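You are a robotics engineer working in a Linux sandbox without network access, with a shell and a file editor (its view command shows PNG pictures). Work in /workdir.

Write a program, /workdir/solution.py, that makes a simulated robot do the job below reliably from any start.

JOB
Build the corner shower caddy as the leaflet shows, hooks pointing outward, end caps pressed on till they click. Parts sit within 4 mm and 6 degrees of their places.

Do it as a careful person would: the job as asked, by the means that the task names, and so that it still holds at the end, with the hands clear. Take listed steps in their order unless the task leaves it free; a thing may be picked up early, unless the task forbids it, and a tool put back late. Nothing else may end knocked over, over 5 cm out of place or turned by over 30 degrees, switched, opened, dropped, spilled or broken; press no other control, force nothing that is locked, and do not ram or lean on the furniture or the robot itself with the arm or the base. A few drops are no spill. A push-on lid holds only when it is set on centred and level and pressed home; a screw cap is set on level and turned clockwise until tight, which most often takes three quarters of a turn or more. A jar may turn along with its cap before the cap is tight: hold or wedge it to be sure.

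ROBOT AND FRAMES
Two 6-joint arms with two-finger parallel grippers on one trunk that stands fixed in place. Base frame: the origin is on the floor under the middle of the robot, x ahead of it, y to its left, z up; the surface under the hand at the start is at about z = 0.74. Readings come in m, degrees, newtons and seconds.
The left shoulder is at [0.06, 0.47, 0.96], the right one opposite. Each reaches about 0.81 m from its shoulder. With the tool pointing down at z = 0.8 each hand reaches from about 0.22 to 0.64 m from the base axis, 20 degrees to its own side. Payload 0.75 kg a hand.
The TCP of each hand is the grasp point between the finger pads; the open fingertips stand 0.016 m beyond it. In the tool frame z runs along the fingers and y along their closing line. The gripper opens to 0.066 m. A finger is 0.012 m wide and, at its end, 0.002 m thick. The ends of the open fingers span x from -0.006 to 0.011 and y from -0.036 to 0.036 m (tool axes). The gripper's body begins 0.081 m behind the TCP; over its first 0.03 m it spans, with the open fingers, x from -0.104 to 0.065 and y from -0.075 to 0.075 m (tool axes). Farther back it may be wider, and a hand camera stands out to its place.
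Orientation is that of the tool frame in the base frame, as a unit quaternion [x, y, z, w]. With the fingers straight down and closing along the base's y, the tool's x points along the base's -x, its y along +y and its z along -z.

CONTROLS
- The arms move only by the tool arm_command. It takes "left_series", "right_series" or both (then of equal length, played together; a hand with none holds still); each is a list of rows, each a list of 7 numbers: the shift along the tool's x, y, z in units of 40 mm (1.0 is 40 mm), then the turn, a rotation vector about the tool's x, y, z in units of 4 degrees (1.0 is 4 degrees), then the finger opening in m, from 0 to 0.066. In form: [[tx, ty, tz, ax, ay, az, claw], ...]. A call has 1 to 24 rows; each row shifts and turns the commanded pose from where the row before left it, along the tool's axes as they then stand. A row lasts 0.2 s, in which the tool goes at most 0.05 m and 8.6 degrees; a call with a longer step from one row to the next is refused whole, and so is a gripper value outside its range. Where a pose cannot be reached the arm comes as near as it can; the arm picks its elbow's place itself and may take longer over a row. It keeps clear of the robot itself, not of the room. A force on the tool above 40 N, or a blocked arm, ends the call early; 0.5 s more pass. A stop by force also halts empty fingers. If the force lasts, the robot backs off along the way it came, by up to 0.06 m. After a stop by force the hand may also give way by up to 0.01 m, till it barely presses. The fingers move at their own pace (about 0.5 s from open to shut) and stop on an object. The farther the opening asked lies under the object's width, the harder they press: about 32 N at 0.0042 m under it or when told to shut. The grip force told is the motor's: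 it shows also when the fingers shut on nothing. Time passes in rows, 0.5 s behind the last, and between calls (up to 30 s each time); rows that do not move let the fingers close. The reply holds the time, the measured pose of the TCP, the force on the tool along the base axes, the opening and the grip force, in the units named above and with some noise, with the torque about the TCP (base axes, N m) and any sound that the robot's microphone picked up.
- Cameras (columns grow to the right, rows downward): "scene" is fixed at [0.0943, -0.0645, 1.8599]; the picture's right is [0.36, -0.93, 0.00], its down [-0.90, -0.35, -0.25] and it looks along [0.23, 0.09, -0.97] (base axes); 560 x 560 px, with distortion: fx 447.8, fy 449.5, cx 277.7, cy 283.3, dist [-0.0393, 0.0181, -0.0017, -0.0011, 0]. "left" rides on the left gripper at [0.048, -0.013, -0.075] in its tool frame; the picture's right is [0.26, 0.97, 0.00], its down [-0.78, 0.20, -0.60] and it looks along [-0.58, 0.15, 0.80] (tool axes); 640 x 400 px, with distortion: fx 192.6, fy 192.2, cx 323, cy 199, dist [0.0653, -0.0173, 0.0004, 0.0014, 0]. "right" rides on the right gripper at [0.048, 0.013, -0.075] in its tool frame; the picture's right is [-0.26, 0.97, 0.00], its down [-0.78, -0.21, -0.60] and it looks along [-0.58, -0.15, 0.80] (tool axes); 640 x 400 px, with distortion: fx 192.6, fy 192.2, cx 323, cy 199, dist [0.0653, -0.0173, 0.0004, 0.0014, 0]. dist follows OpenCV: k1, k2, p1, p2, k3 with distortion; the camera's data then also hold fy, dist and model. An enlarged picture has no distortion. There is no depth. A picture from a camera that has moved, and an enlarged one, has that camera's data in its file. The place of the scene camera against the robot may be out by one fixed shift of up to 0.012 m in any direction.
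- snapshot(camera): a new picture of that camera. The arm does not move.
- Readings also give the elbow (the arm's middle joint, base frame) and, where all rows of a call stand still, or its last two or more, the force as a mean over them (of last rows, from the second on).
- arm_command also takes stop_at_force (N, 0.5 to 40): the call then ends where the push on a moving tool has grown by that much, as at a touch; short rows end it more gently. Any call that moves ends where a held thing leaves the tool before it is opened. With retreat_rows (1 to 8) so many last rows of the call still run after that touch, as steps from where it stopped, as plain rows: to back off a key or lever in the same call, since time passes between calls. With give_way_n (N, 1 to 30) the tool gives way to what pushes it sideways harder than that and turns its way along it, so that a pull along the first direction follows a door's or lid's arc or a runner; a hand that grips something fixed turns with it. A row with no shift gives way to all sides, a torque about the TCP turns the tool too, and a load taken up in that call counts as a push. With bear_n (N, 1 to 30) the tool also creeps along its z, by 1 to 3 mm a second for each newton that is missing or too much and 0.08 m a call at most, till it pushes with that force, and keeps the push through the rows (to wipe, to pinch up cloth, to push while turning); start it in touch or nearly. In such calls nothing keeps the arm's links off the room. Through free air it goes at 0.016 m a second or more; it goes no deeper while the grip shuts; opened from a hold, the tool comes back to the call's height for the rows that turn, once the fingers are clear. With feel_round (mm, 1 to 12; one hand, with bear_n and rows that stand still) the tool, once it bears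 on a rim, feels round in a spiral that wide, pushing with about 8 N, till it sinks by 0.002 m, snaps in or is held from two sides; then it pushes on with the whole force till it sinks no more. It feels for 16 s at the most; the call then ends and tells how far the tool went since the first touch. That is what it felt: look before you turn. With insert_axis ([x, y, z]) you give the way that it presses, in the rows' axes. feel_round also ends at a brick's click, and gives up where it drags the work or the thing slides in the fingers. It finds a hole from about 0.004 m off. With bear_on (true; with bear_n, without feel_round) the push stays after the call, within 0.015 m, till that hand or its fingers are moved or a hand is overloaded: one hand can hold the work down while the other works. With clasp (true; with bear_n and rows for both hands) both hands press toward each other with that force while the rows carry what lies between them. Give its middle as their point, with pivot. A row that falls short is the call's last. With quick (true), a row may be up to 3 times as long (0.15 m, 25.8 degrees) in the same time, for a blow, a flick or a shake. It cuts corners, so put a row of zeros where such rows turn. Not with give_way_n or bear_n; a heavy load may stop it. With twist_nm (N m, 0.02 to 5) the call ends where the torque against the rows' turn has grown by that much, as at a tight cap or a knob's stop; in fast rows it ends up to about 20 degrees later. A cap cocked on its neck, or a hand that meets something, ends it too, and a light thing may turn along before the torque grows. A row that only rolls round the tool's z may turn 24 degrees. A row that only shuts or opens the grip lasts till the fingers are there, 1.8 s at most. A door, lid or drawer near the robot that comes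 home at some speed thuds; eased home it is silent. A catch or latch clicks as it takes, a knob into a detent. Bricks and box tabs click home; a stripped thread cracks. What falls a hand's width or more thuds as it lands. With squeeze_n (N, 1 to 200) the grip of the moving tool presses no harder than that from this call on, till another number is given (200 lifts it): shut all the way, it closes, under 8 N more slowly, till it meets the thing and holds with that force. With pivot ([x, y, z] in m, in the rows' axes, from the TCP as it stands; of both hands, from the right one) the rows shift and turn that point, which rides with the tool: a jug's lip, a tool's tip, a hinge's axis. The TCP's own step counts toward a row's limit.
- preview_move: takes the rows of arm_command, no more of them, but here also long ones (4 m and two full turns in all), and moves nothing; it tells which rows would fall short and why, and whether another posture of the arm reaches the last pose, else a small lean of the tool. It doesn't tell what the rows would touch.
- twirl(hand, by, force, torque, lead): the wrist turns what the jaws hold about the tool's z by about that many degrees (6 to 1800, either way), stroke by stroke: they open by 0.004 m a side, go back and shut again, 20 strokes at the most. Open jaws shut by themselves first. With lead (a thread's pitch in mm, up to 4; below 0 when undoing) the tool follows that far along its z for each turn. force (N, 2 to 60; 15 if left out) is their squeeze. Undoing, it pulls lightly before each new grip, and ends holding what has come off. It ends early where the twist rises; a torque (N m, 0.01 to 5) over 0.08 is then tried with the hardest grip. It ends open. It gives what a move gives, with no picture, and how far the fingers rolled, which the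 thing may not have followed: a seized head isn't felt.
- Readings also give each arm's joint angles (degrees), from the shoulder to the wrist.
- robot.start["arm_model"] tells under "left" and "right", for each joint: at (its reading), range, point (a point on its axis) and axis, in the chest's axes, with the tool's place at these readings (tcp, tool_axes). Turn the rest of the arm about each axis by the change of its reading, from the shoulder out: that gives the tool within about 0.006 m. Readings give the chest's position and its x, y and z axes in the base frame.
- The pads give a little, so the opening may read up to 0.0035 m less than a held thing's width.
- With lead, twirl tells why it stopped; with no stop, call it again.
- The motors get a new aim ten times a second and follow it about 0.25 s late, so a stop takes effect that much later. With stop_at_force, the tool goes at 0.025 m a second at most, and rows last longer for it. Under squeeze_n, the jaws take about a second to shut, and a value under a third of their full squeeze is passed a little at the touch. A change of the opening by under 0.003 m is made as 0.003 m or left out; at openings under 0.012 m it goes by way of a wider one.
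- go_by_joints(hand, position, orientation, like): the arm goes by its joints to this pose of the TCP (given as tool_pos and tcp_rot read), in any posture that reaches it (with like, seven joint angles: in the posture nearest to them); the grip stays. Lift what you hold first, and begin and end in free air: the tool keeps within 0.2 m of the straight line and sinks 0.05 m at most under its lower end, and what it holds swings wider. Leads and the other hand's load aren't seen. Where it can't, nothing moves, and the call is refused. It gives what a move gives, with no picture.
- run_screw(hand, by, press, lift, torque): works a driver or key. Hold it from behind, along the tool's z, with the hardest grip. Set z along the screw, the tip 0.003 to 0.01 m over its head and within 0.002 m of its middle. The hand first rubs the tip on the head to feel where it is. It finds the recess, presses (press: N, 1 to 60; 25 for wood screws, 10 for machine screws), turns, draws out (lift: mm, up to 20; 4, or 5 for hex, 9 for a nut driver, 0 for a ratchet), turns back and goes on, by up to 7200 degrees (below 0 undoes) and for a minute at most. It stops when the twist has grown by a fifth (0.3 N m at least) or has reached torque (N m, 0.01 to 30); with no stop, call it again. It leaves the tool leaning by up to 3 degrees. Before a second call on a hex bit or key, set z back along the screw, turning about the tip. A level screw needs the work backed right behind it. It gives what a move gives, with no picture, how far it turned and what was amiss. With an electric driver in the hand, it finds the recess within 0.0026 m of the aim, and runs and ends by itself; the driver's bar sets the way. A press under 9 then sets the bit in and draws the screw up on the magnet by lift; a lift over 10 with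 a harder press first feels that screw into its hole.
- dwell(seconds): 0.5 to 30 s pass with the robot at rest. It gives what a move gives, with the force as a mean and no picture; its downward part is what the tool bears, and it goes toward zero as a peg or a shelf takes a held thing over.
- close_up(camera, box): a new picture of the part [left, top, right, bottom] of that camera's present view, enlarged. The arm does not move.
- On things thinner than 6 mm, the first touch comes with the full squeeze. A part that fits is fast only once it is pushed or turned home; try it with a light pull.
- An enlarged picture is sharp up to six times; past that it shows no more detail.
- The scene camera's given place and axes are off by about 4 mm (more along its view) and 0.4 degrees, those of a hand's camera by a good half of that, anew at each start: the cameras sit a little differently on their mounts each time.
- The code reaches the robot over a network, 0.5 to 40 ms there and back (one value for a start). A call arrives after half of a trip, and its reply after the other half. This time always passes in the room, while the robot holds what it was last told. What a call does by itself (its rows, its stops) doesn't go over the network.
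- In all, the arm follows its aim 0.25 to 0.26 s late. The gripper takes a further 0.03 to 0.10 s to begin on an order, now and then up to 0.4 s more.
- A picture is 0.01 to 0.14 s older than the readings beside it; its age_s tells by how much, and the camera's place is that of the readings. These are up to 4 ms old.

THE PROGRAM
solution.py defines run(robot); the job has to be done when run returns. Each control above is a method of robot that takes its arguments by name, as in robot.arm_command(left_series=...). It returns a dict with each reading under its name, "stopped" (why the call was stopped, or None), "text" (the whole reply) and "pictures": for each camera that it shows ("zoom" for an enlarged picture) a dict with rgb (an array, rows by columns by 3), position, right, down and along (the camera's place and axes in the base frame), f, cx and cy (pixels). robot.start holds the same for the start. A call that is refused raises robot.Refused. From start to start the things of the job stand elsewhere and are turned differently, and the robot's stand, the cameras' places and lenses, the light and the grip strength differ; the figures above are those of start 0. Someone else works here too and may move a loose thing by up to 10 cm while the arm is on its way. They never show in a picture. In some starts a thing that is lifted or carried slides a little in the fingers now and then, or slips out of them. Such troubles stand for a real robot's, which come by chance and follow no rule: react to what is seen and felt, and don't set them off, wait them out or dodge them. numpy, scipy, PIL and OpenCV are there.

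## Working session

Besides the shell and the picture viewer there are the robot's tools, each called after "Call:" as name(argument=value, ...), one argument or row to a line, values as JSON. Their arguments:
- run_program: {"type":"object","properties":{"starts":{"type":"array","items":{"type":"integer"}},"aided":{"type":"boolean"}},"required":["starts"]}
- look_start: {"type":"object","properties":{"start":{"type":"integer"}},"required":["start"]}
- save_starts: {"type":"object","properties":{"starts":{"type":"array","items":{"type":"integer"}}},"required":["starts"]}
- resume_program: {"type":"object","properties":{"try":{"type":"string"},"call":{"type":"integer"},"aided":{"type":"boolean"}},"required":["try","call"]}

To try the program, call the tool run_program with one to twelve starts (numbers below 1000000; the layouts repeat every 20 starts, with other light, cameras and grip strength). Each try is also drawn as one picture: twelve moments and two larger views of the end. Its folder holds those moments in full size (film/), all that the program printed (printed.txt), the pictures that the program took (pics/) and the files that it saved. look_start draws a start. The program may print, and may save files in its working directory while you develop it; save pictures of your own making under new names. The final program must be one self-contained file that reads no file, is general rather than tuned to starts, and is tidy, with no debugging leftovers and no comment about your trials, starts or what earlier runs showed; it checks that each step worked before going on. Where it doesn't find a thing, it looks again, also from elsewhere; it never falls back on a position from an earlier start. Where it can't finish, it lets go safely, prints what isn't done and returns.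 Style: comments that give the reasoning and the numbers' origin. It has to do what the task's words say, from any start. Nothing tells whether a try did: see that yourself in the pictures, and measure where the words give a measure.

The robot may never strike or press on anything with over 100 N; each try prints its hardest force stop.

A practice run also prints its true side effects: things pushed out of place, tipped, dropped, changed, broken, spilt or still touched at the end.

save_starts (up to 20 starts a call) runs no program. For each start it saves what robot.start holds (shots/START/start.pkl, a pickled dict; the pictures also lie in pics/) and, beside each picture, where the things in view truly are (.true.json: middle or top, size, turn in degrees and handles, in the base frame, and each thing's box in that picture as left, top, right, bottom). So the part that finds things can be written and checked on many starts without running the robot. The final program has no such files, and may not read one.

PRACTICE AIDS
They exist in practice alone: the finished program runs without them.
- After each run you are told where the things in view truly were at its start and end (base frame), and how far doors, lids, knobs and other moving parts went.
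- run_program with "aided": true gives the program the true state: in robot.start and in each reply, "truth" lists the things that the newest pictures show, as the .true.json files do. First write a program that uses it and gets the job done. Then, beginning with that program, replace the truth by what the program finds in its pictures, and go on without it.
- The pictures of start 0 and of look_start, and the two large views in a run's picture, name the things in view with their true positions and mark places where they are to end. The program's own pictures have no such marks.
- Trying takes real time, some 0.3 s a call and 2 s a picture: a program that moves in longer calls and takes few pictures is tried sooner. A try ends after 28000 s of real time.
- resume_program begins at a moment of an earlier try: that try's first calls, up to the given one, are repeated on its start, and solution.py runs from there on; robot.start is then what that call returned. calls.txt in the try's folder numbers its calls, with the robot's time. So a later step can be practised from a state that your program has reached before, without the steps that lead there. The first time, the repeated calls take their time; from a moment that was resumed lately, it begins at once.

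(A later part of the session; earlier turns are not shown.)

```bash
cd /workdir && cat dev/s5_world.py
```

```text
# ---------------------------------------------------------------------------
# The table top: what lies where, as the cameras on the hands tell it
# ---------------------------------------------------------------------------

class Thing(Body):
    """A part of the kit or a holder. It looks the same after a turn by its period (0: any turn)."""

    def __init__(self, estimate, name, solids, period=360):
        super().__init__(estimate, solids)
        self.name, self.period = name, period
        self.cloud = surface(solids, 4)
        self.height = max(solid.vertices[:, 2].max() for solid in solids) / MM
        self.known = self.fitted = False
        self.loosen(np.zeros(6))


def aimed(point, heading, tilt):
    """The tool at a point, its fingers leaning from straight down towards the heading by the tilt.
    The camera is then behind and under the fingers."""
    return pose(point) @ turn("z", heading) @ turn("y", 180 - tilt)


HAND_CLOUD = surface(HAND, 12)
FINGER_CLOUD = surface(finger_solids(0)[:1], 4)


def finger_cloud(opening):
    one = FINGER_CLOUD + [0, opening * MM / 2, 0]
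    return np.r_[one, one * [1, -1, 1]]


def room(obstacles, points, most=25.0):
    """The gap (mm) between these points and the obstacles or the table."""
    gap = obstacles.query(points, distance_upper_bound=most * MM)[0].min()
    return min(gap / MM, (points[:, 2].min() - TABLE_Z) / MM, most)


def outline(view, bodies):
    """A mask of the pixels that the bodies cover."""
    mask = np.zeros(view.valid.shape, np.uint8)
    for body in bodies:
        T = inv(view.T) @ body.T
        for solid in body.solids:
            corners = apply(T, solid.vertices)
            corners = view.pixels(corners[corners[:, 2] > 2 * MM])
            if len(corners) > 2:
                cv2.fillConvexPoly(mask, cv2.convexHull(np.round(corners).astype(np.int32)), 1)
    return mask > 0


class Bench:
    PLAN = np.stack(np.meshgrid(np.arange(0.15, 0.85, 0.004), np.arange(-0.72, 0.72, 0.004), [TABLE_Z],
                                indexing="ij"), -1)[:, :, 0]

    def __init__(self, robot):
        self.robot, self.estimate, self.things = robot, Estimate(), []
        self.left, self.right = self.arms = [Arm(robot, side, self.estimate) for side in ("left", "right")]
        self.hook_shelf = self.add("hook shelf", hook_shelf_solids())
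        self.soap_shelf = self.add("soap shelf", soap_shelf_solids())
        self.base = self.add("base", base_solids())
        self.soap_pan = self.add("soap pan", pan_solids(85, 20, BLUE), 180)
        self.drip_pan = self.add("drip pan", pan_solids(110, 22, BLACK), 180)
        self.pot = self.add("brush pot", pot_solids(), 0)
        self.soap = self.add("soap", soap_solids(), 180)
        self.grid = self.add("drain grid", grid_solids(), 180)
        self.board = self.add("board", board_solids())
        self.rack = self.add("rack", rack_solids(), 180)
        self.hooks = [self.add("hook", hook_solids()) for _ in range(2)]
        self.caps = [self.add("end cap", cap_solids(), 0) for _ in range(3)]
        self.long_legs = [self.add("long leg", leg_solids(LONG_LEG), 0) for _ in range(3)]
        self.short_legs = [self.add("short leg", leg_solids(SHORT_LEG), 0) for _ in range(3)]
        self.legs = self.long_legs + self.short_legs
        self.bare = np.zeros(self.PLAN.shape[:2], bool)

    def add(self, *description):
        self.things.append(Thing(self.estimate, *description))
        return self.things[-1]

    def known(self):
        return [thing for thing in self.things if thing.known]

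    def standing(self):
        return [thing for thing in self.known() if not any(thing.rides_on(arm.hand) for arm in self.arms)]

    def other(self, arm):
        return self.left if arm is self.right else self.right

    def photo(self, arm):
        return View(self.robot.snapshot(camera=arm.side)["pictures"][arm.side], arm.camera)

    def close_up(self, arm, points, margin=12.0):
        """An enlarged picture that takes in these points and a margin (mm) round them."""
        lens = self.robot.start["pictures"][arm.side]
        size = np.array(lens["rgb"].shape[1::-1])
        points = apply(inv(arm.camera.T), points)
        depth = np.maximum(points[:, 2:], 0.03)
        pixels = np.clip(points[:, :2] / depth * lens["f"] + [lens["cx"], lens["cy"]], 0, size)
        rim = margin * MM * lens["f"] / np.median(depth)
        # Pictures are sharp up to six times.
        box = size * np.clip(np.max((np.ptp(pixels, 0) + 2 * rim) / size), 1 / 5, 0.8)
        corner = np.clip((pixels.min(0) + pixels.max(0) - box) / 2, 0, size - box)
        reply = self.robot.close_up(camera=arm.side, box=np.round(np.r_[corner, corner + box]).astype(int).tolist())
        return View(reply["pictures"]["zoom"], arm.camera)

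    def sights(self, views, wanted):
        return [(view, list(wanted), self.known() + [arm.fingers for arm in self.arms]
                 + [arm.hand for arm in self.arms if arm.camera is not view.camera]) for view in views]

    def support(self, views, things):
        """For each thing: the share of its expected edges that the views bear out, and their number."""
        found, count = sum(Lines(*sight, spacing=4.0).support() for sight in self.sights(views, things))
        return found / np.maximum(count, 1), count

    def agreement(self, views, things):
        share, count = self.support(views, things)
        return share @ count / (count.sum() + 4)

    def match(self, views, wanted, judged, reaches=(5, 2.5, 1.2), enough=0.75):
        """Fit the wanted things. If the judged ones agree badly, search more widely and keep the best."""
        start, results = self.estimate.save(), []
        for boldness in (0, 1.2, 2.2):
            self.estimate.restore(start)
            if boldness:
                self.estimate.search(self.sights(views, wanted), boldness)
            self.estimate.fit(self.sights(views, wanted), reaches)
            results.append((self.agreement(views, judged), self.estimate.save()))
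            if results[-1][0] > enough:
                break
        agreement, best = max(results, key=lambda result: result[0])
        self.estimate.restore(best)
        dev.note('   match', [t.name for t in judged][:2], np.array([r[0] for r in results]))  #D
        return agreement

    def plan_view(self, view, image, height):
        """An image redrawn as seen from above, true to scale at a height over the table."""
        points = apply(inv(view.T), self.PLAN + height * UP)
        pixels = np.where(points[..., 2:] > 0.05, np.clip(view.pixels(points), -9, 9999), -9)
        return cv2.remap(image.astype(np.float32), pixels.astype(np.float32), None, cv2.INTER_LINEAR)

    @staticmethod
    def well_seen(view, points):
        """Near enough, and seen steeply enough, to tell the small parts apart."""
        rays = view.T[:3, 3] - points
        return (length(rays) < 0.52) & (unit(rays)[..., 2] > 0.6)

    def contrast(self, view):
        """Each pixel's tone against that of the bare table, and which pixels nothing known covers."""
        free = view.valid & ~outline(view, self.sights([view], [])[0][2])
        tones = tone(view.slopes(0.8)[0])
        middle = (np.abs(self.PLAN[..., 0] - 0.48) < 0.16) & (np.abs(self.PLAN[..., 1]) < 0.55)
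        middle &= self.plan_view(view, free, 0) > 0.99
        table = np.median(self.plan_view(view, tones, 0)[middle] if middle.any() else tones[free], 0)
        return tones - table, free

    def guesses(self, thing, view, rest):
        """Poses on the table, likeliest first, at which a patch has the thing's colour and outline."""
        contrast, free = self.contrast(view)
        weight = np.array([0.5, 1, 1])  # brightness changes with the light, hue much less
        wanted = (tone(0.9 * np.array(thing.solids[0].colour)) - tone(TABLE_COLOUR)) * weight
        likeness = np.clip(1.2 - length(contrast * weight - wanted) ** 2 / (0.7 * wanted @ wanted), 0, 1)
        cloud = apply(rest, thing.cloud)
        plan = self.plan_view(view, likeness * free, np.median(cloud[:, 2]))
        near = self.well_seen(view, self.PLAN)
        reach = int(length(cloud[:, :2]).max() / 0.004) + 5
        found = []
        for yaw in np.arange(0, thing.period or 1, 12.0):
            shape = np.zeros((2 * reach + 1,) * 2, np.float32)
            cells = np.round(apply(turn("z", yaw), cloud)[:, 1::-1] / 0.004).astype(np.int32) + reach
            cv2.fillConvexPoly(shape, cv2.convexHull(cells), 1)
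            border = cv2.dilate(shape, np.ones((7, 7))) - shape
            response = cv2.filter2D(plan, -1, shape / shape.sum() - 0.7 * border / border.sum(),
                                    borderType=cv2.BORDER_CONSTANT)
            peaks = near & (response > 0.2) & (response == cv2.dilate(response, np.ones((15, 15))))
            found += [(value, yaw, point) for value, point in zip(response[peaks], self.PLAN[peaks])]
        chosen = []
        for value, yaw, point in sorted(found, key=lambda guess: -guess[0]):
            if all(length(point - p) > 0.04 or abs(wrap(yaw - y, thing.period or 1)) > 50 for _, y, p in chosen):
                chosen.append((value, yaw, point))
        dev.note('  guesses', thing.name, [(round(float(v), 2), int(y), p[:2]) for v, y, p in chosen[:3]])  #D
        return [pose(point) @ turn("z", yaw) @ rest for value, yaw, point in chosen[:6] if value > 0.5 * chosen[0][0]]

    def riders(self, holder):
        if holder is self.board:
            return list(zip(self.hooks + self.caps, BOARD_HOOKS + BOARD_CAPS))
        return []

    def find(self, thing, view, rest=np.eye(4)):
        """Look for a thing anywhere on the table in this view."""
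        start, results = self.estimate.save(), []
        group = [thing] + [rider for rider, _ in self.riders(thing)]
        for T in self.guesses(thing, view, rest):
            thing.put(None, T, spread(9, 0.2, 0.1, 8))
            for rider, place in self.riders(thing):
                rider.put(thing, T @ place, spread(1, 0.3, 0.5, 2))
            self.match([view], group, group, (7, 4))
            agreement = self.agreement([view], group)
            whole = np.mean(view.inside(view.pixels(apply(inv(view.T) @ thing.T, thing.cloud))))
            covered = outline(view, [thing])
            whole *= np.sum(covered & self.contrast(view)[1]) / max(covered.sum(), 1)
            dev.note('   try', thing.name, round(agreement, 2), round(whole, 2), thing.T[:2, 3], round(yaw_of(thing.T)))  #D
            if whole > 0.6 and agreement > 0.5:
                results.append((agreement, self.estimate.save()))
            self.estimate.restore(start)
            if results and results[-1][0] > 0.75:
                break
        if results:
            self.estimate.restore(max(results, key=lambda result: result[0])[1])
            for member in group:
                member.known = True
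        return bool(results)

    def locate(self, arm):
        """Take a wide picture and work out from the known things where the hand truly is."""
        view, landmarks = self.photo(arm), self.standing()
        self.age()
        start = self.estimate.save()
        if landmarks and self.match([view], landmarks, landmarks, (7, 4, 2), 0.68) < 0.45:
            self.estimate.restore(start)
        return view

    def age(self):
        """Nothing is taken to stand quite still between two looks."""
        for thing in self.standing():
            thing.loosen(spread(0.1, 0.05, 0.05, 0.1) if thing.parent else spread(0.4, 0, 0, 0.2))

    def glance(self, arm, point, tilt, heading=None):
        """Look at a point from a third of a metre. Shut fingers leave the most of the picture free."""
        heading = arm.bearing(point) if heading is None else heading
        self.travel(arm, aimed(point, heading, tilt) @ shift(-20, 0, -300), opening=0)
        return self.locate(arm)

    def survey(self):
        """Look the table over, from more places if need be, till every part is found."""
        for arm in self.arms:
            # The fingers are always in the same place, and so tell how the camera sits on its mount.
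            view = View(self.robot.start["pictures"][arm.side], arm.camera)
            self.estimate.fit([(view, [arm.fingers], [])], (8, 5, 3, 1.5))
        sought = [thing for thing in self.things if thing not in self.hooks + self.caps + self.legs]
        stops = [(0.54, 0.32, 30), (0.53, 0.02, 35), (0.36, 0.15, 15), (0.38, 0.45, 10),
                 (0.46, 0.25, 20), (0.44, -0.02, 28), (0.3, 0.05, 20), (0.62, 0.4, 35), (0.3, 0.35, 5)]
        for number, (x, y, tilt) in enumerate(stops):
            for arm, side in zip(self.arms, (1, -1)):
                if y < 0.2 and abs(self.other(arm).hand.T[1, 3]) < 0.25:
                    self.travel(self.other(arm), aimed((0.36, -side * 0.3, 1.02), side * 30, 15))
                view = self.glance(arm, (x, side * y, TABLE_Z), tilt)
                for thing in sought:
                    if not thing.known:
                        self.find(thing, view)
                contrast, free = self.contrast(view)
                plain = free & (np.abs(contrast[..., 0]) < 0.3) & (length(contrast[..., 1:]) < 0.06)
                self.bare |= (self.plan_view(view, plain, 0) > 0.7) & self.well_seen(view, self.PLAN)
                dev.show([view], self.known(), self, 'survey')  #D
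            if number >= 3 and all(thing.known for thing in sought):
                return self.sort_legs()
        raise Mishap("cannot find the " + ", ".join(thing.name for thing in sought if not thing.known))

    def sort_legs(self):
        """Tell the long legs from the short ones by trying both shapes on each peg of the rack."""
        self.glance(self.left, self.rack.T[:3, 3] + 0.05 * UP, 30, 0)
        view = self.close_up(self.left, apply(self.rack.T, [(x, 0, z) for x in (-0.135, 0.135) for z in (0, 0.134)]))
        self.match([view], self.known(), self.known())
        doubt, start, lead = spread(1.5, 0.3, 0.5, 0), self.estimate.save(), []
        for place in RACK_PLACES:
            scores = []
            for leg in (self.long_legs[0], self.short_legs[0]):
                leg.put(self.rack, self.rack.T @ place, doubt)
                scores.append(self.match([view], [leg], [leg], (4, 2), 0.0))
                self.estimate.restore(start)
            lead.append(scores[1] - scores[0])
        dev.note('legs', np.array(lead))  #D
        for leg, number in zip(self.legs, np.argsort(lead)):
            leg.put(self.rack, self.rack.T @ RACK_PLACES[number], doubt)
            leg.known = True
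        self.match([view], self.known(), self.legs, enough=0.0)
        dev.show([view], self.known(), self, 'legs')  #D
        dev.compare(self)  #D

    def forearm(self, arm, q):
        """Points along the axis of the forearm, which is 60 mm thick."""
        frames = arm.frames(q)
        return np.linspace(frames[2][:3, 3], frames[3][:3, 3], 16)

    def obstacles(self, arm, without=None, arms=True):
        """A search tree over all that this arm could run into, but for the table."""
        clouds = [apply(thing.T, thing.cloud) for thing in self.standing() if thing is not without]
        if arms:
            other = self.other(arm)
            clouds += [apply(other.hand.T, np.r_[HAND_CLOUD, finger_cloud(other.width)])]
            clouds += [self.forearm(other, other.q) + step for step in 0.03 * np.r_[np.eye(3), -np.eye(3)]]
        return cKDTree(np.concatenate(clouds))

    def travel(self, arm, T, opening=None):
        """Rise, swing over at the least height that clears everything, and come down to T."""
        obstacles, best = self.obstacles(arm), (-np.inf, None)
        cloud = np.r_[HAND_CLOUD, finger_cloud(arm.width)[::3], finger_cloud(opening or arm.width)[::3]]
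        if arm.held:
            cloud = np.r_[cloud, apply(inv(arm.hand.T) @ arm.held.T, arm.held.cloud[::4])]

        def raised(start, height):
            start = pose(max(0.02, height - start[2, 3]) * UP) @ start
            inward = pose(0.01 * unit((arm.shoulder - start[:3, 3]) * [1, 1, 0]))
            for _ in range(15):
                if arm.joints_for(start)[2] < LOWEST[2]:
                    start = inward @ start
            return start

        lowest = min(arm.hand.T[2, 3], T[2, 3])
        for height in np.arange(lowest, max(lowest + 0.01, 1.17), 0.025):
            over = raised(arm.hand.T, height), raised(T, height)
            ends = [arm.joints_for(end) for end in over]
            least = np.inf
            for q in np.linspace(*ends, 2 + int(np.abs(ends[1] - ends[0]).max() / 2.5)):
                least = min(least, room(obstacles, apply(arm.frames(q)[-1] @ arm.hand.offset, cloud)),
                            room(obstacles, self.forearm(arm, q), 60) - 30)
                if least <= best[0]:
                    break
            if least > best[0]:
                best = least, over
            if least > 22:
                break
        dev.note('  travel', arm.side, T[:3, 3], 'room', best[0], 'via', best[1][0][2, 3], best[1][1][2, 3], arm.joints_for(T).round())  #D
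        if best[0] < 6:
            raise Mishap(f"no free way for the {arm.side} arm")
        first, last = best[1]
        arm.go([*(between(arm.hand.T, first, k / 4) for k in range(1, 5)),
                *(between(last, T, k / 4) for k in range(5))], 24 if arm.held else 36, opening)
```

```bash
cd /workdir && cat dev/s6_task.py
```

```text
# ---------------------------------------------------------------------------
# Handling: ways to hold each part, and picking it up and setting it down
# ---------------------------------------------------------------------------

# A held part may slide and swivel along the pads, but hardly across them.
IN_GRIP = np.array([2.5 * MM, 0.6 * MM, 2.5 * MM, 2 * DEG, 5 * DEG, 2 * DEG])


class Hold:
    """A way to hold a part. The fingers close level, over (x, y) of the part, and their tips come
    down to the given height on it. A tilt gives reach and lets the camera see under the part."""

    def __init__(self, x, y, tips, heading, tilt, width, opening, cost):
        pinch = np.array([x, y, tips + 6 * np.cos(tilt * DEG) + 7 * abs(np.sin(tilt * DEG))]) * MM
        self.tool = aimed(pinch, heading, tilt) @ inv(PINCH)
        self.tips, self.width, self.opening, self.cost = tips, width, opening, cost
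        self.text = (round(x), round(y), heading, tilt)  #D


def holds(thing):
    name, found = thing.name, []

    def add(x, y, tips, heading, width, opening, best_tilt, cost=0.0, tilts=range(0, 51, 10)):
        found.extend(Hold(x, y, tips, heading, tilt, width, opening, cost + ((tilt - best_tilt) / 20) ** 2)
                     for tilt in tilts)

    if name in ("base", "hook shelf", "soap shelf"):
        # By a straight wall, where that passes nearest to the tray's centre of mass.
        for side in (1, -1):
            x, y = apply(shift(0, TRAY_CORNER) @ turn("z", 45 * side), [-side * TRAY_WALL / 2 * MM, -0.08, 0])[:2] / MM
            add(x, y, TRAY_FLOOR + 2 + (BASE_FEET if name == "base" else 0), 90 + 45 * side, TRAY_WALL, 18, 20)
    elif name.endswith("leg"):
        add(0, 0, thing.height - SPIGOT - 32, 0, 20, 36, 30, tilts=range(10, 61, 10))
    elif name == "end cap":
        add(0, 0, 14, 0, 22, 36, 25)
    elif name == "hook":
        for heading, width in ((90, 14), (0, 22), (180, 22)):
            add(0, -3.7, 2, heading, width, width + 14, 10)
    elif name == "brush pot":
        add(0, 0, 45, 0, 51, WIDE_OPEN, 25)
    elif name == "drain grid":
        # By the ends of a fin. The farther off the middle, the more room is left beside the pot.
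        for fin in (4.7, 14.2, 23.6):
            add(-fin, 0, 14, 0, 46, 58, 25, fin / 10)
    elif name == "soap":
        for back in (0, 8, 16):
            add(-back, 0, 3.5, 0, 40, 54, 25, back / 10)
    else:
        add(0, 0, 9, 0, 56, WIDE_OPEN, 20)
    return found


def lifted(T, millimetres):
    return shift(z=millimetres) @ T


def deviation(thing, goal):
    """How far a thing is from a pose: sideways and upward in mm, and its lean and turn in degrees."""
    error = inv(goal) @ thing.T
    return np.array([length(error[:2, 3]) / MM, error[2, 3] / MM, tilt_of(error),
                     abs(wrap(yaw_of(error), thing.period)) if thing.period else 0.0])


class Fitter:
    def __init__(self, bench):
        self.bench = bench

    def stand_by(self, arm, height):
        """Keep out of the other hand's way, looking at the work from the side."""
        point = np.r_[self.site[:2, 3], height + 0.02]
        heading = arm.bearing(point) + (-27 if arm is self.bench.left else 27)
        T = aimed(point, heading, 48) @ shift(-10, 0, -300)
        if length(T[:3, 3] - arm.hand.T[:3, 3]) > 0.05:
            self.bench.travel(arm, T, opening=0)

    def choose(self, thing, goal, arms):
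        """The best arm and hold to take a thing to a goal, and its turns on itself at both ends."""
        obstacles, options = self.bench.obstacles(None, thing, arms=False), []
        turns = [turn("z", angle) for angle in range(0, 360, thing.period or 15)]
        own = cKDTree(thing.cloud + UP)

        def trouble(arm, T, opening):
            q = arm.joints_for(T)
            ease = min(arm.ease(T), arm.ease(lifted(T, 45)) + 6)
            if ease < 1:
                return np.inf
            gap = min(min(room(obstacles, apply(lifted(T, up), finger_cloud(opening))),
                          room(obstacles, apply(lifted(T, up), HAND_CLOUD)) - 3) for up in (0, 25, 55, 90))
            return np.inf if gap < 1.8 else 12 / gap + 15 / (ease + 3) + (q[3] / 90) ** 2 + (q[5] / 120) ** 2

        for arm in arms:
            for hold in holds(thing):
                if room(own, apply(hold.tool, HAND_CLOUD) + UP) < 7:
                    continue
                places = [trouble(arm, goal @ t @ hold.tool, hold.width + 5) for t in turns]
                if min(places) < np.inf:
                    picks = [trouble(arm, thing.T @ t @ hold.tool, hold.opening) for t in turns]
                    options.append((hold.cost + min(picks) + min(places), arm, hold,
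                                    turns[np.argmin(picks)], turns[np.argmin(places)]))
        best = min(options, key=lambda option: option[0], default=[np.inf])
        if best[0] == np.inf:
            raise Mishap(f"no way to hold the {thing.name}")
        dev.note(' choose', thing.name, best[0], best[1].side, best[2].text)  #D
        return best[1:]

    def inspect(self, thing, arms, extra=(), tag=""):
        """Close looks at a thing, and at some more points, from these hands. Returns how well they agree."""
        points = np.concatenate([apply(thing.T, thing.cloud[::5]), *extra])
        views = [self.bench.close_up(arm, points) for arm in arms]
        self.bench.age()
        dev.snap(self.bench, tag, (views, thing))  #D
        agreement = self.bench.match(views, self.bench.known(), [thing], enough=0.7)
        dev.show(views, self.bench.known(), self.bench, tag + ' ' + thing.name)  #D
        dev.compare(self.bench, [thing])  #D
        return agreement

    def pick(self, thing, goal, arms):
        """Grip a thing so that it can be set at the goal. Returns the arm, the hold and the turn at the goal."""
        bench = self.bench
        arm, hold, turned, final_turn = self.choose(thing, goal, arms)
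        self.stand_by(bench.other(arm), goal[2, 3])
        clear = max(0.0, apply(thing.T, thing.cloud)[:, 2].max()
                    - apply(thing.T @ turned @ hold.tool, finger_cloud(0))[:, 2].min()) / MM
        bench.travel(arm, lifted(thing.T @ turned @ hold.tool, clear + 20), hold.opening)
        thing.loosen(spread(1.5, 0.2, 0.2, 1.5))
        if self.inspect(thing, [arm], tag="pick") < 0.3:
            raise Mishap(f"the {thing.name} is not where it was")
        T = thing.T @ turned @ hold.tool
        arm.settle(lifted(T, clear + 5), PINCH[:3, 3], 0.8)
        arm.slide(lifted(T, 4))
        arm.slide(lifted(T, -np.clip(arm.miss(lifted(T, 4), PINCH[:3, 3])[2], -3, 3)))
        dev.note('  at grasp', arm.miss(T, PINCH[:3, 3]))  #D
        arm.set_fingers(0)
        dev.note('  width', arm.width, hold.width, arm.miss(T, PINCH[:3, 3]), arm.reply[arm.side + '_gripper_force'])  #D
        if not max(1.0, hold.width - 5) < arm.width < hold.width + 3:
            raise Mishap(f"the fingers missed the {thing.name}")
        # The pads centre the thing and turn it square to them; along them it stays as it was.
        slip = to_vector(inv(arm.hand.T @ PINCH) @ T @ PINCH) * [1, 0, 1, 0, 1, 0]
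        arm.grip.put(arm.hand, arm.hand.T @ PINCH @ from_vector(slip), IN_GRIP)
        thing.put(arm.grip, arm.grip.T @ inv(hold.tool @ PINCH), np.zeros(6))
        arm.held, thing.fitted = thing, False
        return arm, hold, final_turn

    @staticmethod
    def tool_for(arm, T):
        """Where the tool has to be for what it holds to be at T."""
        return T @ inv(arm.held.T) @ arm.hand.T

    def lower(self, arm, goal, start, end):
        """Lower the held thing between two heights over its goal, till something bears it.
        The joints give, so a few millimetres of lag are a few newtons. Returns the height reached."""
        T, point = self.tool_for(arm, goal), (inv(arm.hand.T) @ arm.held.T)[:3, 3]
        lag = arm.miss(T, point)[2] - start
        for height in np.linspace(start, end, 2 + int((start - end) / 3.5))[1:]:
            arm.follow([arm.joints_for(lifted(T, height))])
            dev.note('    lower', height, arm.miss(T, point), arm.reply[arm.side + '_wrist_force'])  #D
            if arm.miss(T, point)[2] - height > lag + 3:
                break
        return arm.miss(T, point)[2]

    def let_go(self, arm, parent=None):
        thing, arm.held = arm.held, None
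        thing.put(parent, thing.T, spread(1.5, 2, 1.5, 2))
        arm.relax()
        arm.set_fingers(arm.width + 7)
        clear = apply(thing.T, thing.cloud)[:, 2].max() - apply(arm.hand.T, finger_cloud(0))[:, 2].min()
        arm.slide(lifted(arm.hand.T, clear / MM + 20))

    def carry(self, thing, goal, depth, arms, drop=0.0):
        """Take a thing to a goal (a function, as each look tells its place better) and lower it
        into its seat, which it enters by depth (mm). Returns the arm, which still holds it."""
        arm, hold, turned = self.pick(thing, lifted(goal(), drop), arms)
        arm.slide(lifted(arm.hand.T, 25), 6)
        self.bench.travel(arm, self.tool_for(arm, lifted(goal() @ turned, depth + 22)))
        foot = thing.cloud[thing.cloud[:, 2] < 0.01]
        arm.grip.loosen(IN_GRIP)
        for attempt in range(8):
            self.inspect(thing, self.bench.arms if depth else [arm], [apply(goal(), foot)], "hover")
            over = lifted(goal() @ turned, depth + 3)
            dev.note('  hover', deviation(thing, over), 'grip', to_vector(arm.grip.anchor @ arm.grip.offset @ inv(PINCH)) / spread(1, 1, 1, 1), 'width', arm.width)  #D
            if attempt and np.all(np.abs(deviation(thing, over)) < [0.8, 2, 1.5, 1]):
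                reached = self.lower(arm, goal() @ turned, depth + 3, drop or -3)
                if reached < max(depth / 2, 3):
                    return arm
            arm.settle(self.tool_for(arm, over), (inv(arm.hand.T) @ thing.T)[:3, 3])
            arm.grip.loosen(IN_GRIP / 3)
        raise Mishap(f"the {thing.name} does not go in")

    def fit(self, thing, goal, depth, drop=0.0):
        dev.note('FIT', thing.name)  #D
        dev.snap(self.bench, 'step', self)  #D
        arm = self.carry(thing, goal, depth, self.bench.arms, drop)
        if thing in self.bench.caps:
            self.press(arm)
        self.let_go(arm, self.bench.base)
        self.bench.base.loosen(spread(1, 0, 0, 0.5))
        agreement = self.inspect(thing, self.bench.arms, tag="check")
        dev.note('  CHECK', thing.name, agreement, deviation(thing, goal()))  #D
        if np.any(np.abs(deviation(thing, goal())) > [3, 3, 4, 4]):
            raise Mishap(f"the {thing.name} does not sit right")
        thing.fitted = True

    def press(self, arm):
        rest = arm.q
        push = arm.jacobian(rest)[:3].T @ (arm.hand.T[:3, :3].T @ -UP) / STIFFNESS / DEG
        start = arm.hand.T
        for force in range(6, 37, 4):
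            arm.follow([rest + force * push] * 2)
            dev.note('    press', force, arm.miss(start, PINCH[:3, 3]), arm.reply[arm.side + '_wrist_force'])  #D
            if "click" in arm.reply["text"]:
                break

    def footprint(self, points, margin):
        """The cells of the plan within a margin (mm) of the outline round these points."""
        plan = self.bench.PLAN
        outside = np.ones(plan.shape[:2], np.uint8)
        cells = np.round((points - plan[0, 0])[:, 1::-1] / 0.004).astype(np.int32)
        cv2.fillConvexPoly(outside, cv2.convexHull(cells), 0)
        return cv2.distanceTransform(outside, cv2.DIST_L2, 5) * 4 <= margin

    def choose_site(self):
        """Where to build: midway between the arms and as near as the table and the fixed things allow."""
        bench = self.bench
        front = min(apply(thing.T, thing.cloud)[:, 0].min() for thing in bench.things)
        staying = [bench.rack, bench.board, bench.hook_shelf, bench.soap_shelf]
        obstacles = cKDTree(np.concatenate([apply(thing.T, thing.cloud) for thing in staying]) + UP)

        def cost(T):
            gaps = [room(obstacles, apply(between(bench.base.T, T, k / 4), bench.base.cloud[::8]) + UP, 40) for k in range(1, 5)]
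            return T[0, 3] + 1.3 * abs(T[1, 3]) + 0.01 * (max(0, 32 - gaps[-1]) + max(0, 20 - min(gaps)))

        nearest = max(0.39, front + 0.09)
        self.site = min((pose((nearest + x, y, TABLE_Z)) @ turn("z", -90) for x in np.arange(0, 0.07, 0.01)
                         for y in np.arange(-0.06, 0.061, 0.01)), key=cost)
        dev.note('site', self.site[:3, 3] * 1000, cost(self.site))  #D

    def in_the_way(self):
        """The cells in which the middle of a small part would hinder the base, or be hard to get at later."""
        base = self.bench.base
        there = apply(self.site, base.cloud)
        return self.footprint(there, 100) | self.footprint(np.r_[there, apply(base.T, base.cloud)], 60)

    def put_aside(self, thing):
        bench = self.bench
        dev.note('ASIDE', thing.name)  #D
        dev.snap(self.bench, 'step', self)  #D
        taken = ~cv2.morphologyEx(bench.bare.astype(np.uint8), cv2.MORPH_CLOSE, np.ones((5, 5))).astype(bool)
        for other in bench.things:
            if other is not thing:
                taken |= self.footprint(apply(other.T, other.cloud), 8 + other.height / 4)
        spots, forbidden = [], self.in_the_way()
        for yaw in range(-90, 90, 30):
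            # The fingers need 20 mm on each long side.
            shape = np.zeros((51, 51), np.uint8)
            widened = apply(turn("z", yaw), np.r_[thing.cloud + [0, 0.02, 0], thing.cloud - [0, 0.02, 0]])
            cv2.fillConvexPoly(shape, cv2.convexHull(np.round(widened[:, 1::-1] / 0.004).astype(np.int32) + 25), 1)
            free = (cv2.dilate(taken.astype(np.uint8), shape) == 0) & ~forbidden
            spots += [pose(point) @ turn("z", yaw) for point in bench.PLAN[::2, ::2][free[::2, ::2]]]
        for arm in sorted(bench.arms, key=lambda arm: length(arm.shoulder - thing.T[:3, 3])):
            def cost(T):
                return (length(T[:3, 3] - thing.T[:3, 3]) + 2 * abs(length((T[:3, 3] - arm.shoulder)[:2]) - 0.4)
                        + abs(wrap(yaw_of(T) - arm.bearing(T[:3, 3]), 180)) / 900)
            tried = []
            for T in sorted(spots, key=cost):
                if len(tried) < 6 and all(length(T[:3, 3] - point) > 0.04 for point in tried):
                    tried.append(T[:3, 3])
                    try:
                        self.choose(thing, T, [arm])
                    except Mishap:
                        continue
                    dev.note('  spot', T[:3, 3], yaw_of(T))  #D
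                    arm, hold, turned = self.pick(thing, T, [arm])
                    arm.slide(lifted(arm.hand.T, 25), 6)
                    bench.travel(arm, self.tool_for(arm, lifted(T @ turned, 20)))
                    self.inspect(thing, [arm], tag="hover")
                    arm.settle(self.tool_for(arm, lifted(T @ turned, 4)), within=3)
                    self.lower(arm, T @ turned, 4, -2)
                    self.let_go(arm)
                    thing.put(None, flat(thing.T), spread(2, 0.2, 0.1, 3))
                    self.inspect(thing, [arm], tag="check")
                    return
        raise Mishap(f"no room to put the {thing.name} aside")

    def draw_base(self):
        """The base is too heavy to lift by its rim, so it is slid along the table."""
        base = self.bench.base
        dev.note('BASE')  #D
        dev.snap(self.bench, 'step', self)  #D
        arm, hold, _ = self.pick(base, self.site, self.bench.arms)
        T = self.tool_for(arm, self.site)
        T[2, 3] = arm.hand.T[2, 3]
        arm.slide(T, 10)
        for _ in range(3):
            dev.note('  base', deviation(base, self.site), arm.joints_for(T) - arm.q)  #D
            arm.follow(np.linspace(arm.wish, arm.wish + 0.8 * (arm.joints_for(T) - arm.q), 4)[1:])
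        self.let_go(arm)
        base.put(None, flat(base.T), spread(6, 0.2, 0.1, 4))
        self.inspect(base, self.bench.arms, tag="check")
        dev.note('  CHECK base', deviation(base, self.site))  #D
        base.fitted = True

    def build(self):
        bench, base = self.bench, self.bench.base

        def on(parent, *place):
            return lambda: parent.T @ shift(*place)

        def upon(leg, height):
            return lambda: pose(apply(leg.T, np.array([0, 0, leg.height]) * MM) - height * MM * UP, base.T[:3, :3])

        def at(things, post):
            return min((thing for thing in things if thing.fitted),
                       key=lambda thing: length((inv(base.T) @ thing.T)[:2, 3] / MM - post))

        def fit(things, number, *how):
            if sum(thing.fitted for thing in things) <= number:
                loose = [thing for thing in things if not thing.fitted]
                self.fit(min(loose, key=lambda thing: length(thing.T[:3, 3] - base.T[:3, 3])), *how)

        if not base.fitted:
            for thing in (bench.pot, bench.soap, bench.grid, bench.soap_pan, bench.drip_pan):
                if (self.in_the_way() & self.footprint(thing.T[None, :3, 3], 0)).any():
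                    self.put_aside(thing)
            self.draw_base()
        fit([bench.drip_pan], 0, on(base, 0, DRIP_SEAT_Y, BASE_FEET + TRAY_FLOOR), 6)
        for number, post in enumerate(POSTS):
            fit(bench.long_legs, number, on(base, *post, PAD_TOP), PEG_TOP - PAD_TOP)
        fit([bench.hook_shelf], 0, on(base, 0, 0, PAD_TOP + LONG_LEG), SPIGOT)
        for number, socket in enumerate(SOCKETS):
            fit(bench.hooks, number, lambda: bench.hook_shelf.T @ socket, HOOK_PIN)
        for number, post in enumerate(POSTS):
            fit(bench.short_legs, number, upon(at(bench.long_legs, post), 16), 16)
        fit([bench.soap_shelf], 0, on(base, 0, 0, PAD_TOP + LONG_LEG + BUSH_TOP + SHORT_LEG), SPIGOT)
        for number, post in enumerate(POSTS):
            fit(bench.caps, number, upon(at(bench.short_legs, post), 16), 16)
        fit([bench.soap_pan], 0, on(bench.soap_shelf, 0, SOAP_SEAT_Y, TRAY_FLOOR), 6)
        fit([bench.pot], 0, on(bench.soap_shelf, 0, POT_SEAT_Y, TRAY_FLOOR), 6)
        fit([bench.grid], 0, on(bench.soap_pan, 0, 0, PAN_FLOOR), 18, 5)
        fit([bench.soap], 0, on(bench.soap_pan, 0, 0, PAN_FLOOR + GRID_HEIGHT), 1)


def run(robot):
    bench = Bench(robot)
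    bench.survey()
    fitter = Fitter(bench)
    fitter.choose_site()
    fitter.build()
```

```bash
cd /workdir && cat dev/harness.py dev/wrapper.py build.py replay.py; cut -c1-220 runs/012_start3/log.txt | tail -70; ls runs/012_start3 runs/012_start3/v
```

```text
"""Development support: logging, overlays, snapshots, replay."""
import pickle,os,time,json,io,glob,sys
import numpy as np,cv2
np.set_printoptions(precision=2,suppress=True,linewidth=200,legacy='1.25')
PARTS=['s1_geom','s2_parts','s3_vision','s4_arm','s5_world','s6_task']
def source(folder='/workdir/dev'): return ''.join(open(f'{folder}/{p}.py').read() for p in PARTS)
def load(text=None):
    import types
    m=types.ModuleType('caddy');sys.modules['caddy']=m;m.dev=Dev(m)
    text=text or source();name='/tmp/caddy_%d.py'%os.getpid();open(name,'w').write(text);exec(compile(text,name,'exec'),m.__dict__);return m
class Recorder:
    def __init__(s,robot,dev,n=0):
        s.robot=robot;s.dev=dev;s.start=robot.start;s.Refused=robot.Refused;s.n=n;s.f=open('calls.pkl','wb');s.keep('start',{},robot.start);dev.robot=s
    def keep(s,name,kw,r):
        r=dict(r);r['pictures']={k:{a:b for a,b in p.items() if a!='rgb'} for k,p in (r.get('pictures') or {}).items()}
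        if r.get('truth'): s.dev.truth=r['truth']
        pickle.dump((s.n,name,kw,r),s.f);s.f.flush()
    def __getattr__(s,name):
        def call(**kw):
            s.n+=1;t=time.time();r=getattr(s.robot,name)(**kw);s.dev.wait+=time.time()-t;s.keep(name,kw,r)
            odd=[l for l in r['text'].split('\n') if l and not l.startswith(('t:','left_','right_','chest','left joints','right joints')) and name=='arm_command']
            if odd: s.dev.note('  TEXT',odd)
            return r
        return call
def calls(run):
    f=open(run+'/calls.pkl','rb');out=[]
    try:
        while 1: out.append(pickle.load(f))
    except Exception: pass
    files=sorted((f for f in glob.glob(run+'/pics/*.png')),key=lambda f:int(f.split('/')[-1].split('_')[0]))
    for c in out:
        for k,p in c[3]['pictures'].items():
            f=[f for f in files[:3] if f.endswith(k+'.png')]
            if f: p['file']=f[0];files.remove(f[0])
    return out
def with_rgb(run,c):
    r=dict(c[3]);r['pictures']={k:dict(p,rgb=cv2.imread(p['file'])[...,::-1]) for k,p in r['pictures'].items()};return r
class Replay:
    class Refused(Exception): pass
    def __init__(s,run,dev,n=0):
        s.run=run;s.calls=calls(run);s.start=with_rgb(run,s.calls[0]) if s.calls[0][0]==0 else None;s.i=[c[0] for c in s.calls].index(n);s.n=n;dev.robot=s;s.dev=dev
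    def arm_command(s,**kw):
        while s.i+1<len(s.calls) and s.calls[s.i+1][1]=='arm_command': s.i+=1
        s.n=s.calls[s.i][0];return [c for c in s.calls[:s.i+1] if c[1] in('arm_command','start')][-1][3]
    def picture(s,**kw):
        s.i+=1
        while s.calls[s.i][1]=='arm_command': s.i+=1
        s.n=s.calls[s.i][0];r=with_rgb(s.run,s.calls[s.i]);s.dev.truth=r.get('truth') or s.dev.truth;return r
    snapshot=close_up=picture
OFF={'base':(0,-2,13),'hook shelf':(0,-6,10),'soap shelf':(0,-1.5,10),'hook':(0,-13,-11),'long leg':(0,0,62),'short leg':(0,0,47),'drip pan':(0,0,11),'soap pan':(0,0,10),'drain grid':(0,0,12.5),'soap':(0,0,10),'brush pot':(0,0,35)}
TRUE={'base':'caddy base','hook':'flannel hook','soap':'rose soap'}
def truth_of(st):
    D={}
    for c in('scene','left','right'):
        for t in json.load(open(f'/workdir/shots/{st%20}/pics/000_{c}.true.json'))['things']: D[tuple(t['centre'])]=t
    return list(D.values())
def sheet(ims,out,cols):
    h=max(i.shape[0] for i in ims);w=max(i.shape[1] for i in ims);W=np.zeros((h*((len(ims)+cols-1)//cols),w*cols,3),'u1')
    for k,i in enumerate(ims): W[h*(k//cols):h*(k//cols)+i.shape[0],w*(k%cols):w*(k%cols)+i.shape[1]]=i
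    cv2.imwrite(out,W[...,::-1],[cv2.IMWRITE_JPEG_QUALITY,92] if out.endswith('jpg') else [])
class Dev:
    def __init__(s,m): s.m=m;s.out='.';s.f=None;s.robot=None;s.t0=time.time();s.truth=None;s.wait=0;s.quiet=False
    def open(s,out):
        s.out=out;os.makedirs(out+'/v',exist_ok=True);s.f=open(out+'/log.txt','w')
    def note(s,*a):
        if not s.quiet: print('%3d %4.0f'%(s.robot.n if s.robot else 0,time.time()-s.t0),*[round(x,2) if isinstance(x,float) else x for x in a],file=s.f,flush=True)
    def draw(s,view,wanted,bench):
        im=np.clip(view.rgb*(125/max(40,np.percentile(view.rgb,80))),0,255).astype('u1')
        L=s.m.Lines(*bench.sights([view],wanted)[0],spacing=5)
        if len(L.points):
            L.measure(5);ok=np.any((np.abs(L.places)<1.2+.00025*view.f/L.points[:,2:])&(L.weights>.25),1)
            for u,o in zip(L.pixels,ok): cv2.circle(im,tuple(int(round(x*8)) for x in u),5,(0,255,0) if o else (255,0,0),-1,cv2.LINE_AA,3)
        return im
    def show(s,views,wanted,bench,tag):
        for k,v in enumerate(views):
            im=s.draw(v,wanted,bench);cv2.putText(im,f'{s.robot.n} {tag}',(4,394),0,.5,(255,255,0));sheet([im],f'{s.out}/v/{s.robot.n:04d}{"abcd"[k]}_{tag.replace(" ","_")}.jpg',1)
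    def compare(s,bench,things=None):
        m=s.m
        for t in things or bench.known():
            if t.name not in OFF or not s.truth: continue
            c=m.apply(t.T,np.array(OFF[t.name])*1e-3);same=[x for x in s.truth if x['name']==TRUE.get(t.name,t.name)]
            if not same: continue
            x=min(same,key=lambda x:m.length(c-x['centre']))
            s.note('  truth',t.name,(c-x['centre'])*1e3,'yaw',float(m.wrap(m.yaw_of(t.T)-x['yaw'],t.period or 1e-9)),'tilt',float(m.tilt_of(t.T)),x.get('tilt'))
    def snap(s,bench,tag,extra=None):
        m=s.m;solids={id(x):(i,k) for i,t in enumerate(bench.things) for k,x in enumerate(t.solids)}
        class P(pickle.Pickler):
            def persistent_id(p,o):
                if o is bench.robot: return 'robot'
                if isinstance(o,m.View): o.cache.clear()
                if isinstance(o,m.Solid): return solids.get(id(o))
        with open(f'{s.out}/v/{s.robot.n:04d}_{tag.replace(" ","_")}.pkl','wb') as f: P(f).dump((bench,extra))
    def unsnap(s,path,robot):
        class Fake: start=pickle.load(open('/workdir/shots/0/start.pkl','rb'))
        fresh=s.m.Bench(Fake)
        class U(pickle.Unpickler):
            def persistent_load(u,i): return robot if i=='robot' else fresh.things[i[0]].solids[min(i[1],len(fresh.things[i[0]].solids)-1)]
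        bench,extra=U(open(path,'rb')).load()
        for a,b in zip(bench.things,fresh.things):
            for k,v in b.__dict__.items():
                if k not in a.__dict__ or k in('solids','cloud','holds'): setattr(a,k,v)
        return bench,extra
import os,sys
os.environ['OMP_NUM_THREADS']=os.environ['OPENBLAS_NUM_THREADS']='1'
sys.path.insert(0,'/workdir/dev')
import harness
def run(robot):
    import cv2;cv2.setNumThreads(1)
    text=open('/workdir/dev/frozen.py').read();open('source.py','w').write(text)
    m=harness.load(text);m.dev.open('.');m.dev.truth=harness.truth_of(int(os.getcwd().split('start')[-1].split('_')[0]))
    try:
        if robot.start.get('t',1)>0:
            path=open('/workdir/dev/resume.txt').read().strip();n=int(os.path.basename(path)[:4]);R=harness.Recorder(robot,m.dev,n)
            R.start=harness.pickle.load(open('/workdir/shots/0/start.pkl','rb'))
            bench,fitter=m.dev.unsnap(path,R);fitter.build()
        else: m.run(harness.Recorder(robot,m.dev))
    finally: m.dev.note('END; waited',m.dev.wait)
import sys;sys.path.insert(0,'/workdir/dev')
import harness
text=harness.source()
if sys.argv[1:]==['final']:
    text=''.join(l for l in text.splitlines(True) if not l.rstrip().endswith('#D'))
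    assert 'dev.' not in text
    compile(text,'solution.py','exec');open('/workdir/solution.py','w').write(text)
else:
    compile(text,'x','exec');open('/workdir/dev/frozen.py','w').write(text);open('/workdir/solution.py','w').write(open('/workdir/dev/wrapper.py').read())
import os,sys
os.environ['OMP_NUM_THREADS']=os.environ['OPENBLAS_NUM_THREADS']='1'
sys.path.insert(0,'/workdir/dev')
import harness,cv2;cv2.setNumThreads(1)
for run in sys.argv[1:]:
    m=harness.load();out='/tmp/re/'+run.strip('/').split('/')[-1];os.system('rm -rf '+out);m.dev.open(out);m.dev.truth=harness.truth_of(int(run.strip('/').split('start')[-1]))
    m.Bench(harness.Replay(run,m.dev)).survey()
 15   25    match ['brush pot'] [0.39 0.75]
 15   25    try brush pot 0.75 1.0 [ 0.42 -0.3 ] 0
 15   25   guesses soap [(0.86, 0, array([ 0.41, -0.18])), (0.62, 120, array([ 0.41, -0.18])), (0.55, 60, array([ 0.41, -0.18]))]
 15   25    match ['soap'] [0.57 0.54 0.54]
 15   25    try soap 0.57 1.0 [ 0.4  -0.18] -3
 15   25    match ['soap'] [0.2  0.24 0.26]
 15   25    try soap 0.26 1.0 [ 0.41 -0.18] 110
 15   25    match ['soap'] [0.14 0.22 0.19]
 15   25    try soap 0.22 1.0 [ 0.41 -0.2 ] 70
 15   25   guesses board []
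 15   25   travel left [0.35 0.45 1.04] room 25.0 via 1.04 1.06 [ -3. -21. 115.  -2.  76.  -4.]
 17   27    match ['hook shelf', 'soap shelf'] [0.73]
 17   27   guesses board []
 17   27   travel right [ 0.35 -0.45  1.04] room 25.0 via 1.06 1.06 [  3. -20. 115.   1.  78.   1.]
 19   29    match ['hook shelf', 'soap shelf'] [0.72]
 19   29   guesses board [(0.63, 72, array([ 0.39, -0.45])), (0.63, 252, array([ 0.39, -0.45])), (0.46, 132, array([ 0.39, -0.45]))]
 19   29    match ['board', 'hook'] [0.45 0.36 0.38]
 19   29    try board 0.45 1.0 [ 0.39 -0.45] 74
 19   29    match ['board', 'hook'] [0.74 0.75 0.75]
 19   29    try board 0.75 1.0 [ 0.39 -0.45] -106
 19   30   travel left [0.28 0.25 1.06] room 25.0 via 1.06 1.08 [-61. -22. 117.  26.  72. -72.]
 21   32    match ['hook shelf', 'soap shelf'] [0.74]
 22   33    match ['hook shelf', 'soap shelf'] [0.73 0.73 0.72]
 22   33    match ['long leg'] [0.15]
 22   33    match ['short leg'] [0.   0.   0.01]
 22   33    match ['long leg'] [0.1]
 22   33    match ['short leg'] [0.12]
 22   33    match ['long leg'] [0.22]
 22   33    match ['short leg'] [0.22]
 22   33    match ['long leg'] [0.2]
 22   33    match ['short leg'] [0.19]
 22   33    match ['long leg'] [0.23]
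 22   33    match ['short leg'] [0.16]
 22   33    match ['long leg'] [0.11]
 22   33    match ['short leg'] [0.14]
 22   33 legs [-0.14  0.03 -0.   -0.01 -0.07  0.02]
 22   33    match ['long leg', 'long leg'] [0.19]
 22   34   truth hook shelf [8.81 0.2  0.16] yaw 0.25 tilt 0.18 0
 22   34   truth soap shelf [12.09 -0.52  0.16] yaw 0.11 tilt 0.04 0
 22   34   truth base [9.37 0.24 0.06] yaw 0.57 tilt 0.02 0
 22   34   truth soap pan [ 9.59 -0.56 -0.03] yaw -0.05 tilt 0.02 0
 22   34   truth drip pan [144.96 -48.02  -0.11] yaw 71.78 tilt 0.03 0
 22   34   truth brush pot [10.95 -0.91 -0.12] yaw -0.0 tilt 0.03 0
 22   34   truth soap [ 9.84 -0.07 -0.  ] yaw 2.44 tilt 0.0 0
 22   34   truth drain grid [18.45  0.02  0.43] yaw 7.41 tilt 0.13 0
 22   34   truth hook [11.58 -0.71 -0.07] yaw 0.09 tilt 2.02 2
 22   34   truth hook [12.4  -1.97 -0.08] yaw 0.83 tilt 2.02 2
 22   34   truth long leg [ 15.29 -89.36  -0.24] yaw -0.0 tilt 0.1 0
 22   34   truth long leg [-3.04 58.48  0.07] yaw -0.0 tilt 0.27 0
 22   34   truth long leg [3.63 9.59 0.01] yaw -0.0 tilt 0.3 0
 22   34   truth short leg [-1.71 58.69 -0.05] yaw -0.0 tilt 0.14 0
 22   34   truth short leg [0.74 9.32 0.13] yaw 0.0 tilt 0.28 0
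 22   34   truth short leg [ 2.86  9.95 -0.17] yaw 0.0 tilt 0.15 0
 22   34 site [412.76 -40.   740.  ] 0.46
 22   34 ASIDE soap
 22   34  choose soap 7.02 right (0, 0, 0, 10)
 22   34   spot [ 0.48 -0.23  0.74] 60.0
 22   35  choose soap 7.02 right (0, 0, 0, 10)
 22   35   travel left [0.38 0.17 0.97] room 25.0 via 1.08 0.99 [-26.   3. 118. -61.  47.  91.]
 24   39   travel right [ 0.41 -0.18  0.8 ] room 25.0 via 1.06 0.82 [ 42.  30. 102. -10.  45.  55.]
 26   40    match ['soap'] [0.83]
 26   40   truth soap [11.38  0.79  0.2 ] yaw -0.03 tilt 0.03 0
 32   44   at grasp [-0.5   0.37 -0.12]
 33   45   width 38.9 40 [-0.82 -0.57 -0.95] 25.9
 34   46   travel right [ 0.48 -0.23  0.78] room 25.0 via 0.81 0.8 [ 27.  35.  95.   9.  45. -38.]
 36   50    match ['soap'] [0.85]
 36   50   truth soap [10.47 -0.38  1.4 ] yaw 0.17 tilt 0.91 1
 38   52     lower 1.0 [-1.24  0.4   1.77] [-4.0, -0.6, 5.1]
 39   52     lower -2.0 [0.37 1.28 1.46] [-4.4, -3.1, 9.6]
 42   55 END; waited 38.94
runs/012_start3:
calls.pkl
calls.txt
film
film.png
log.txt
pics
printed.txt
solution.py
source.py
v

runs/012_start3/v:
0002a_survey.jpg
0004a_survey.jpg
0006a_survey.jpg
0009a_survey.jpg
0012a_survey.jpg
0015a_survey.jpg
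0017a_survey.jpg
0019a_survey.jpg
0022_step.pkl
0022a_legs.jpg
0026_pick.pkl
0026a_pick_soap.jpg
0036_hover.pkl
0036a_hover_soap.jpg
```

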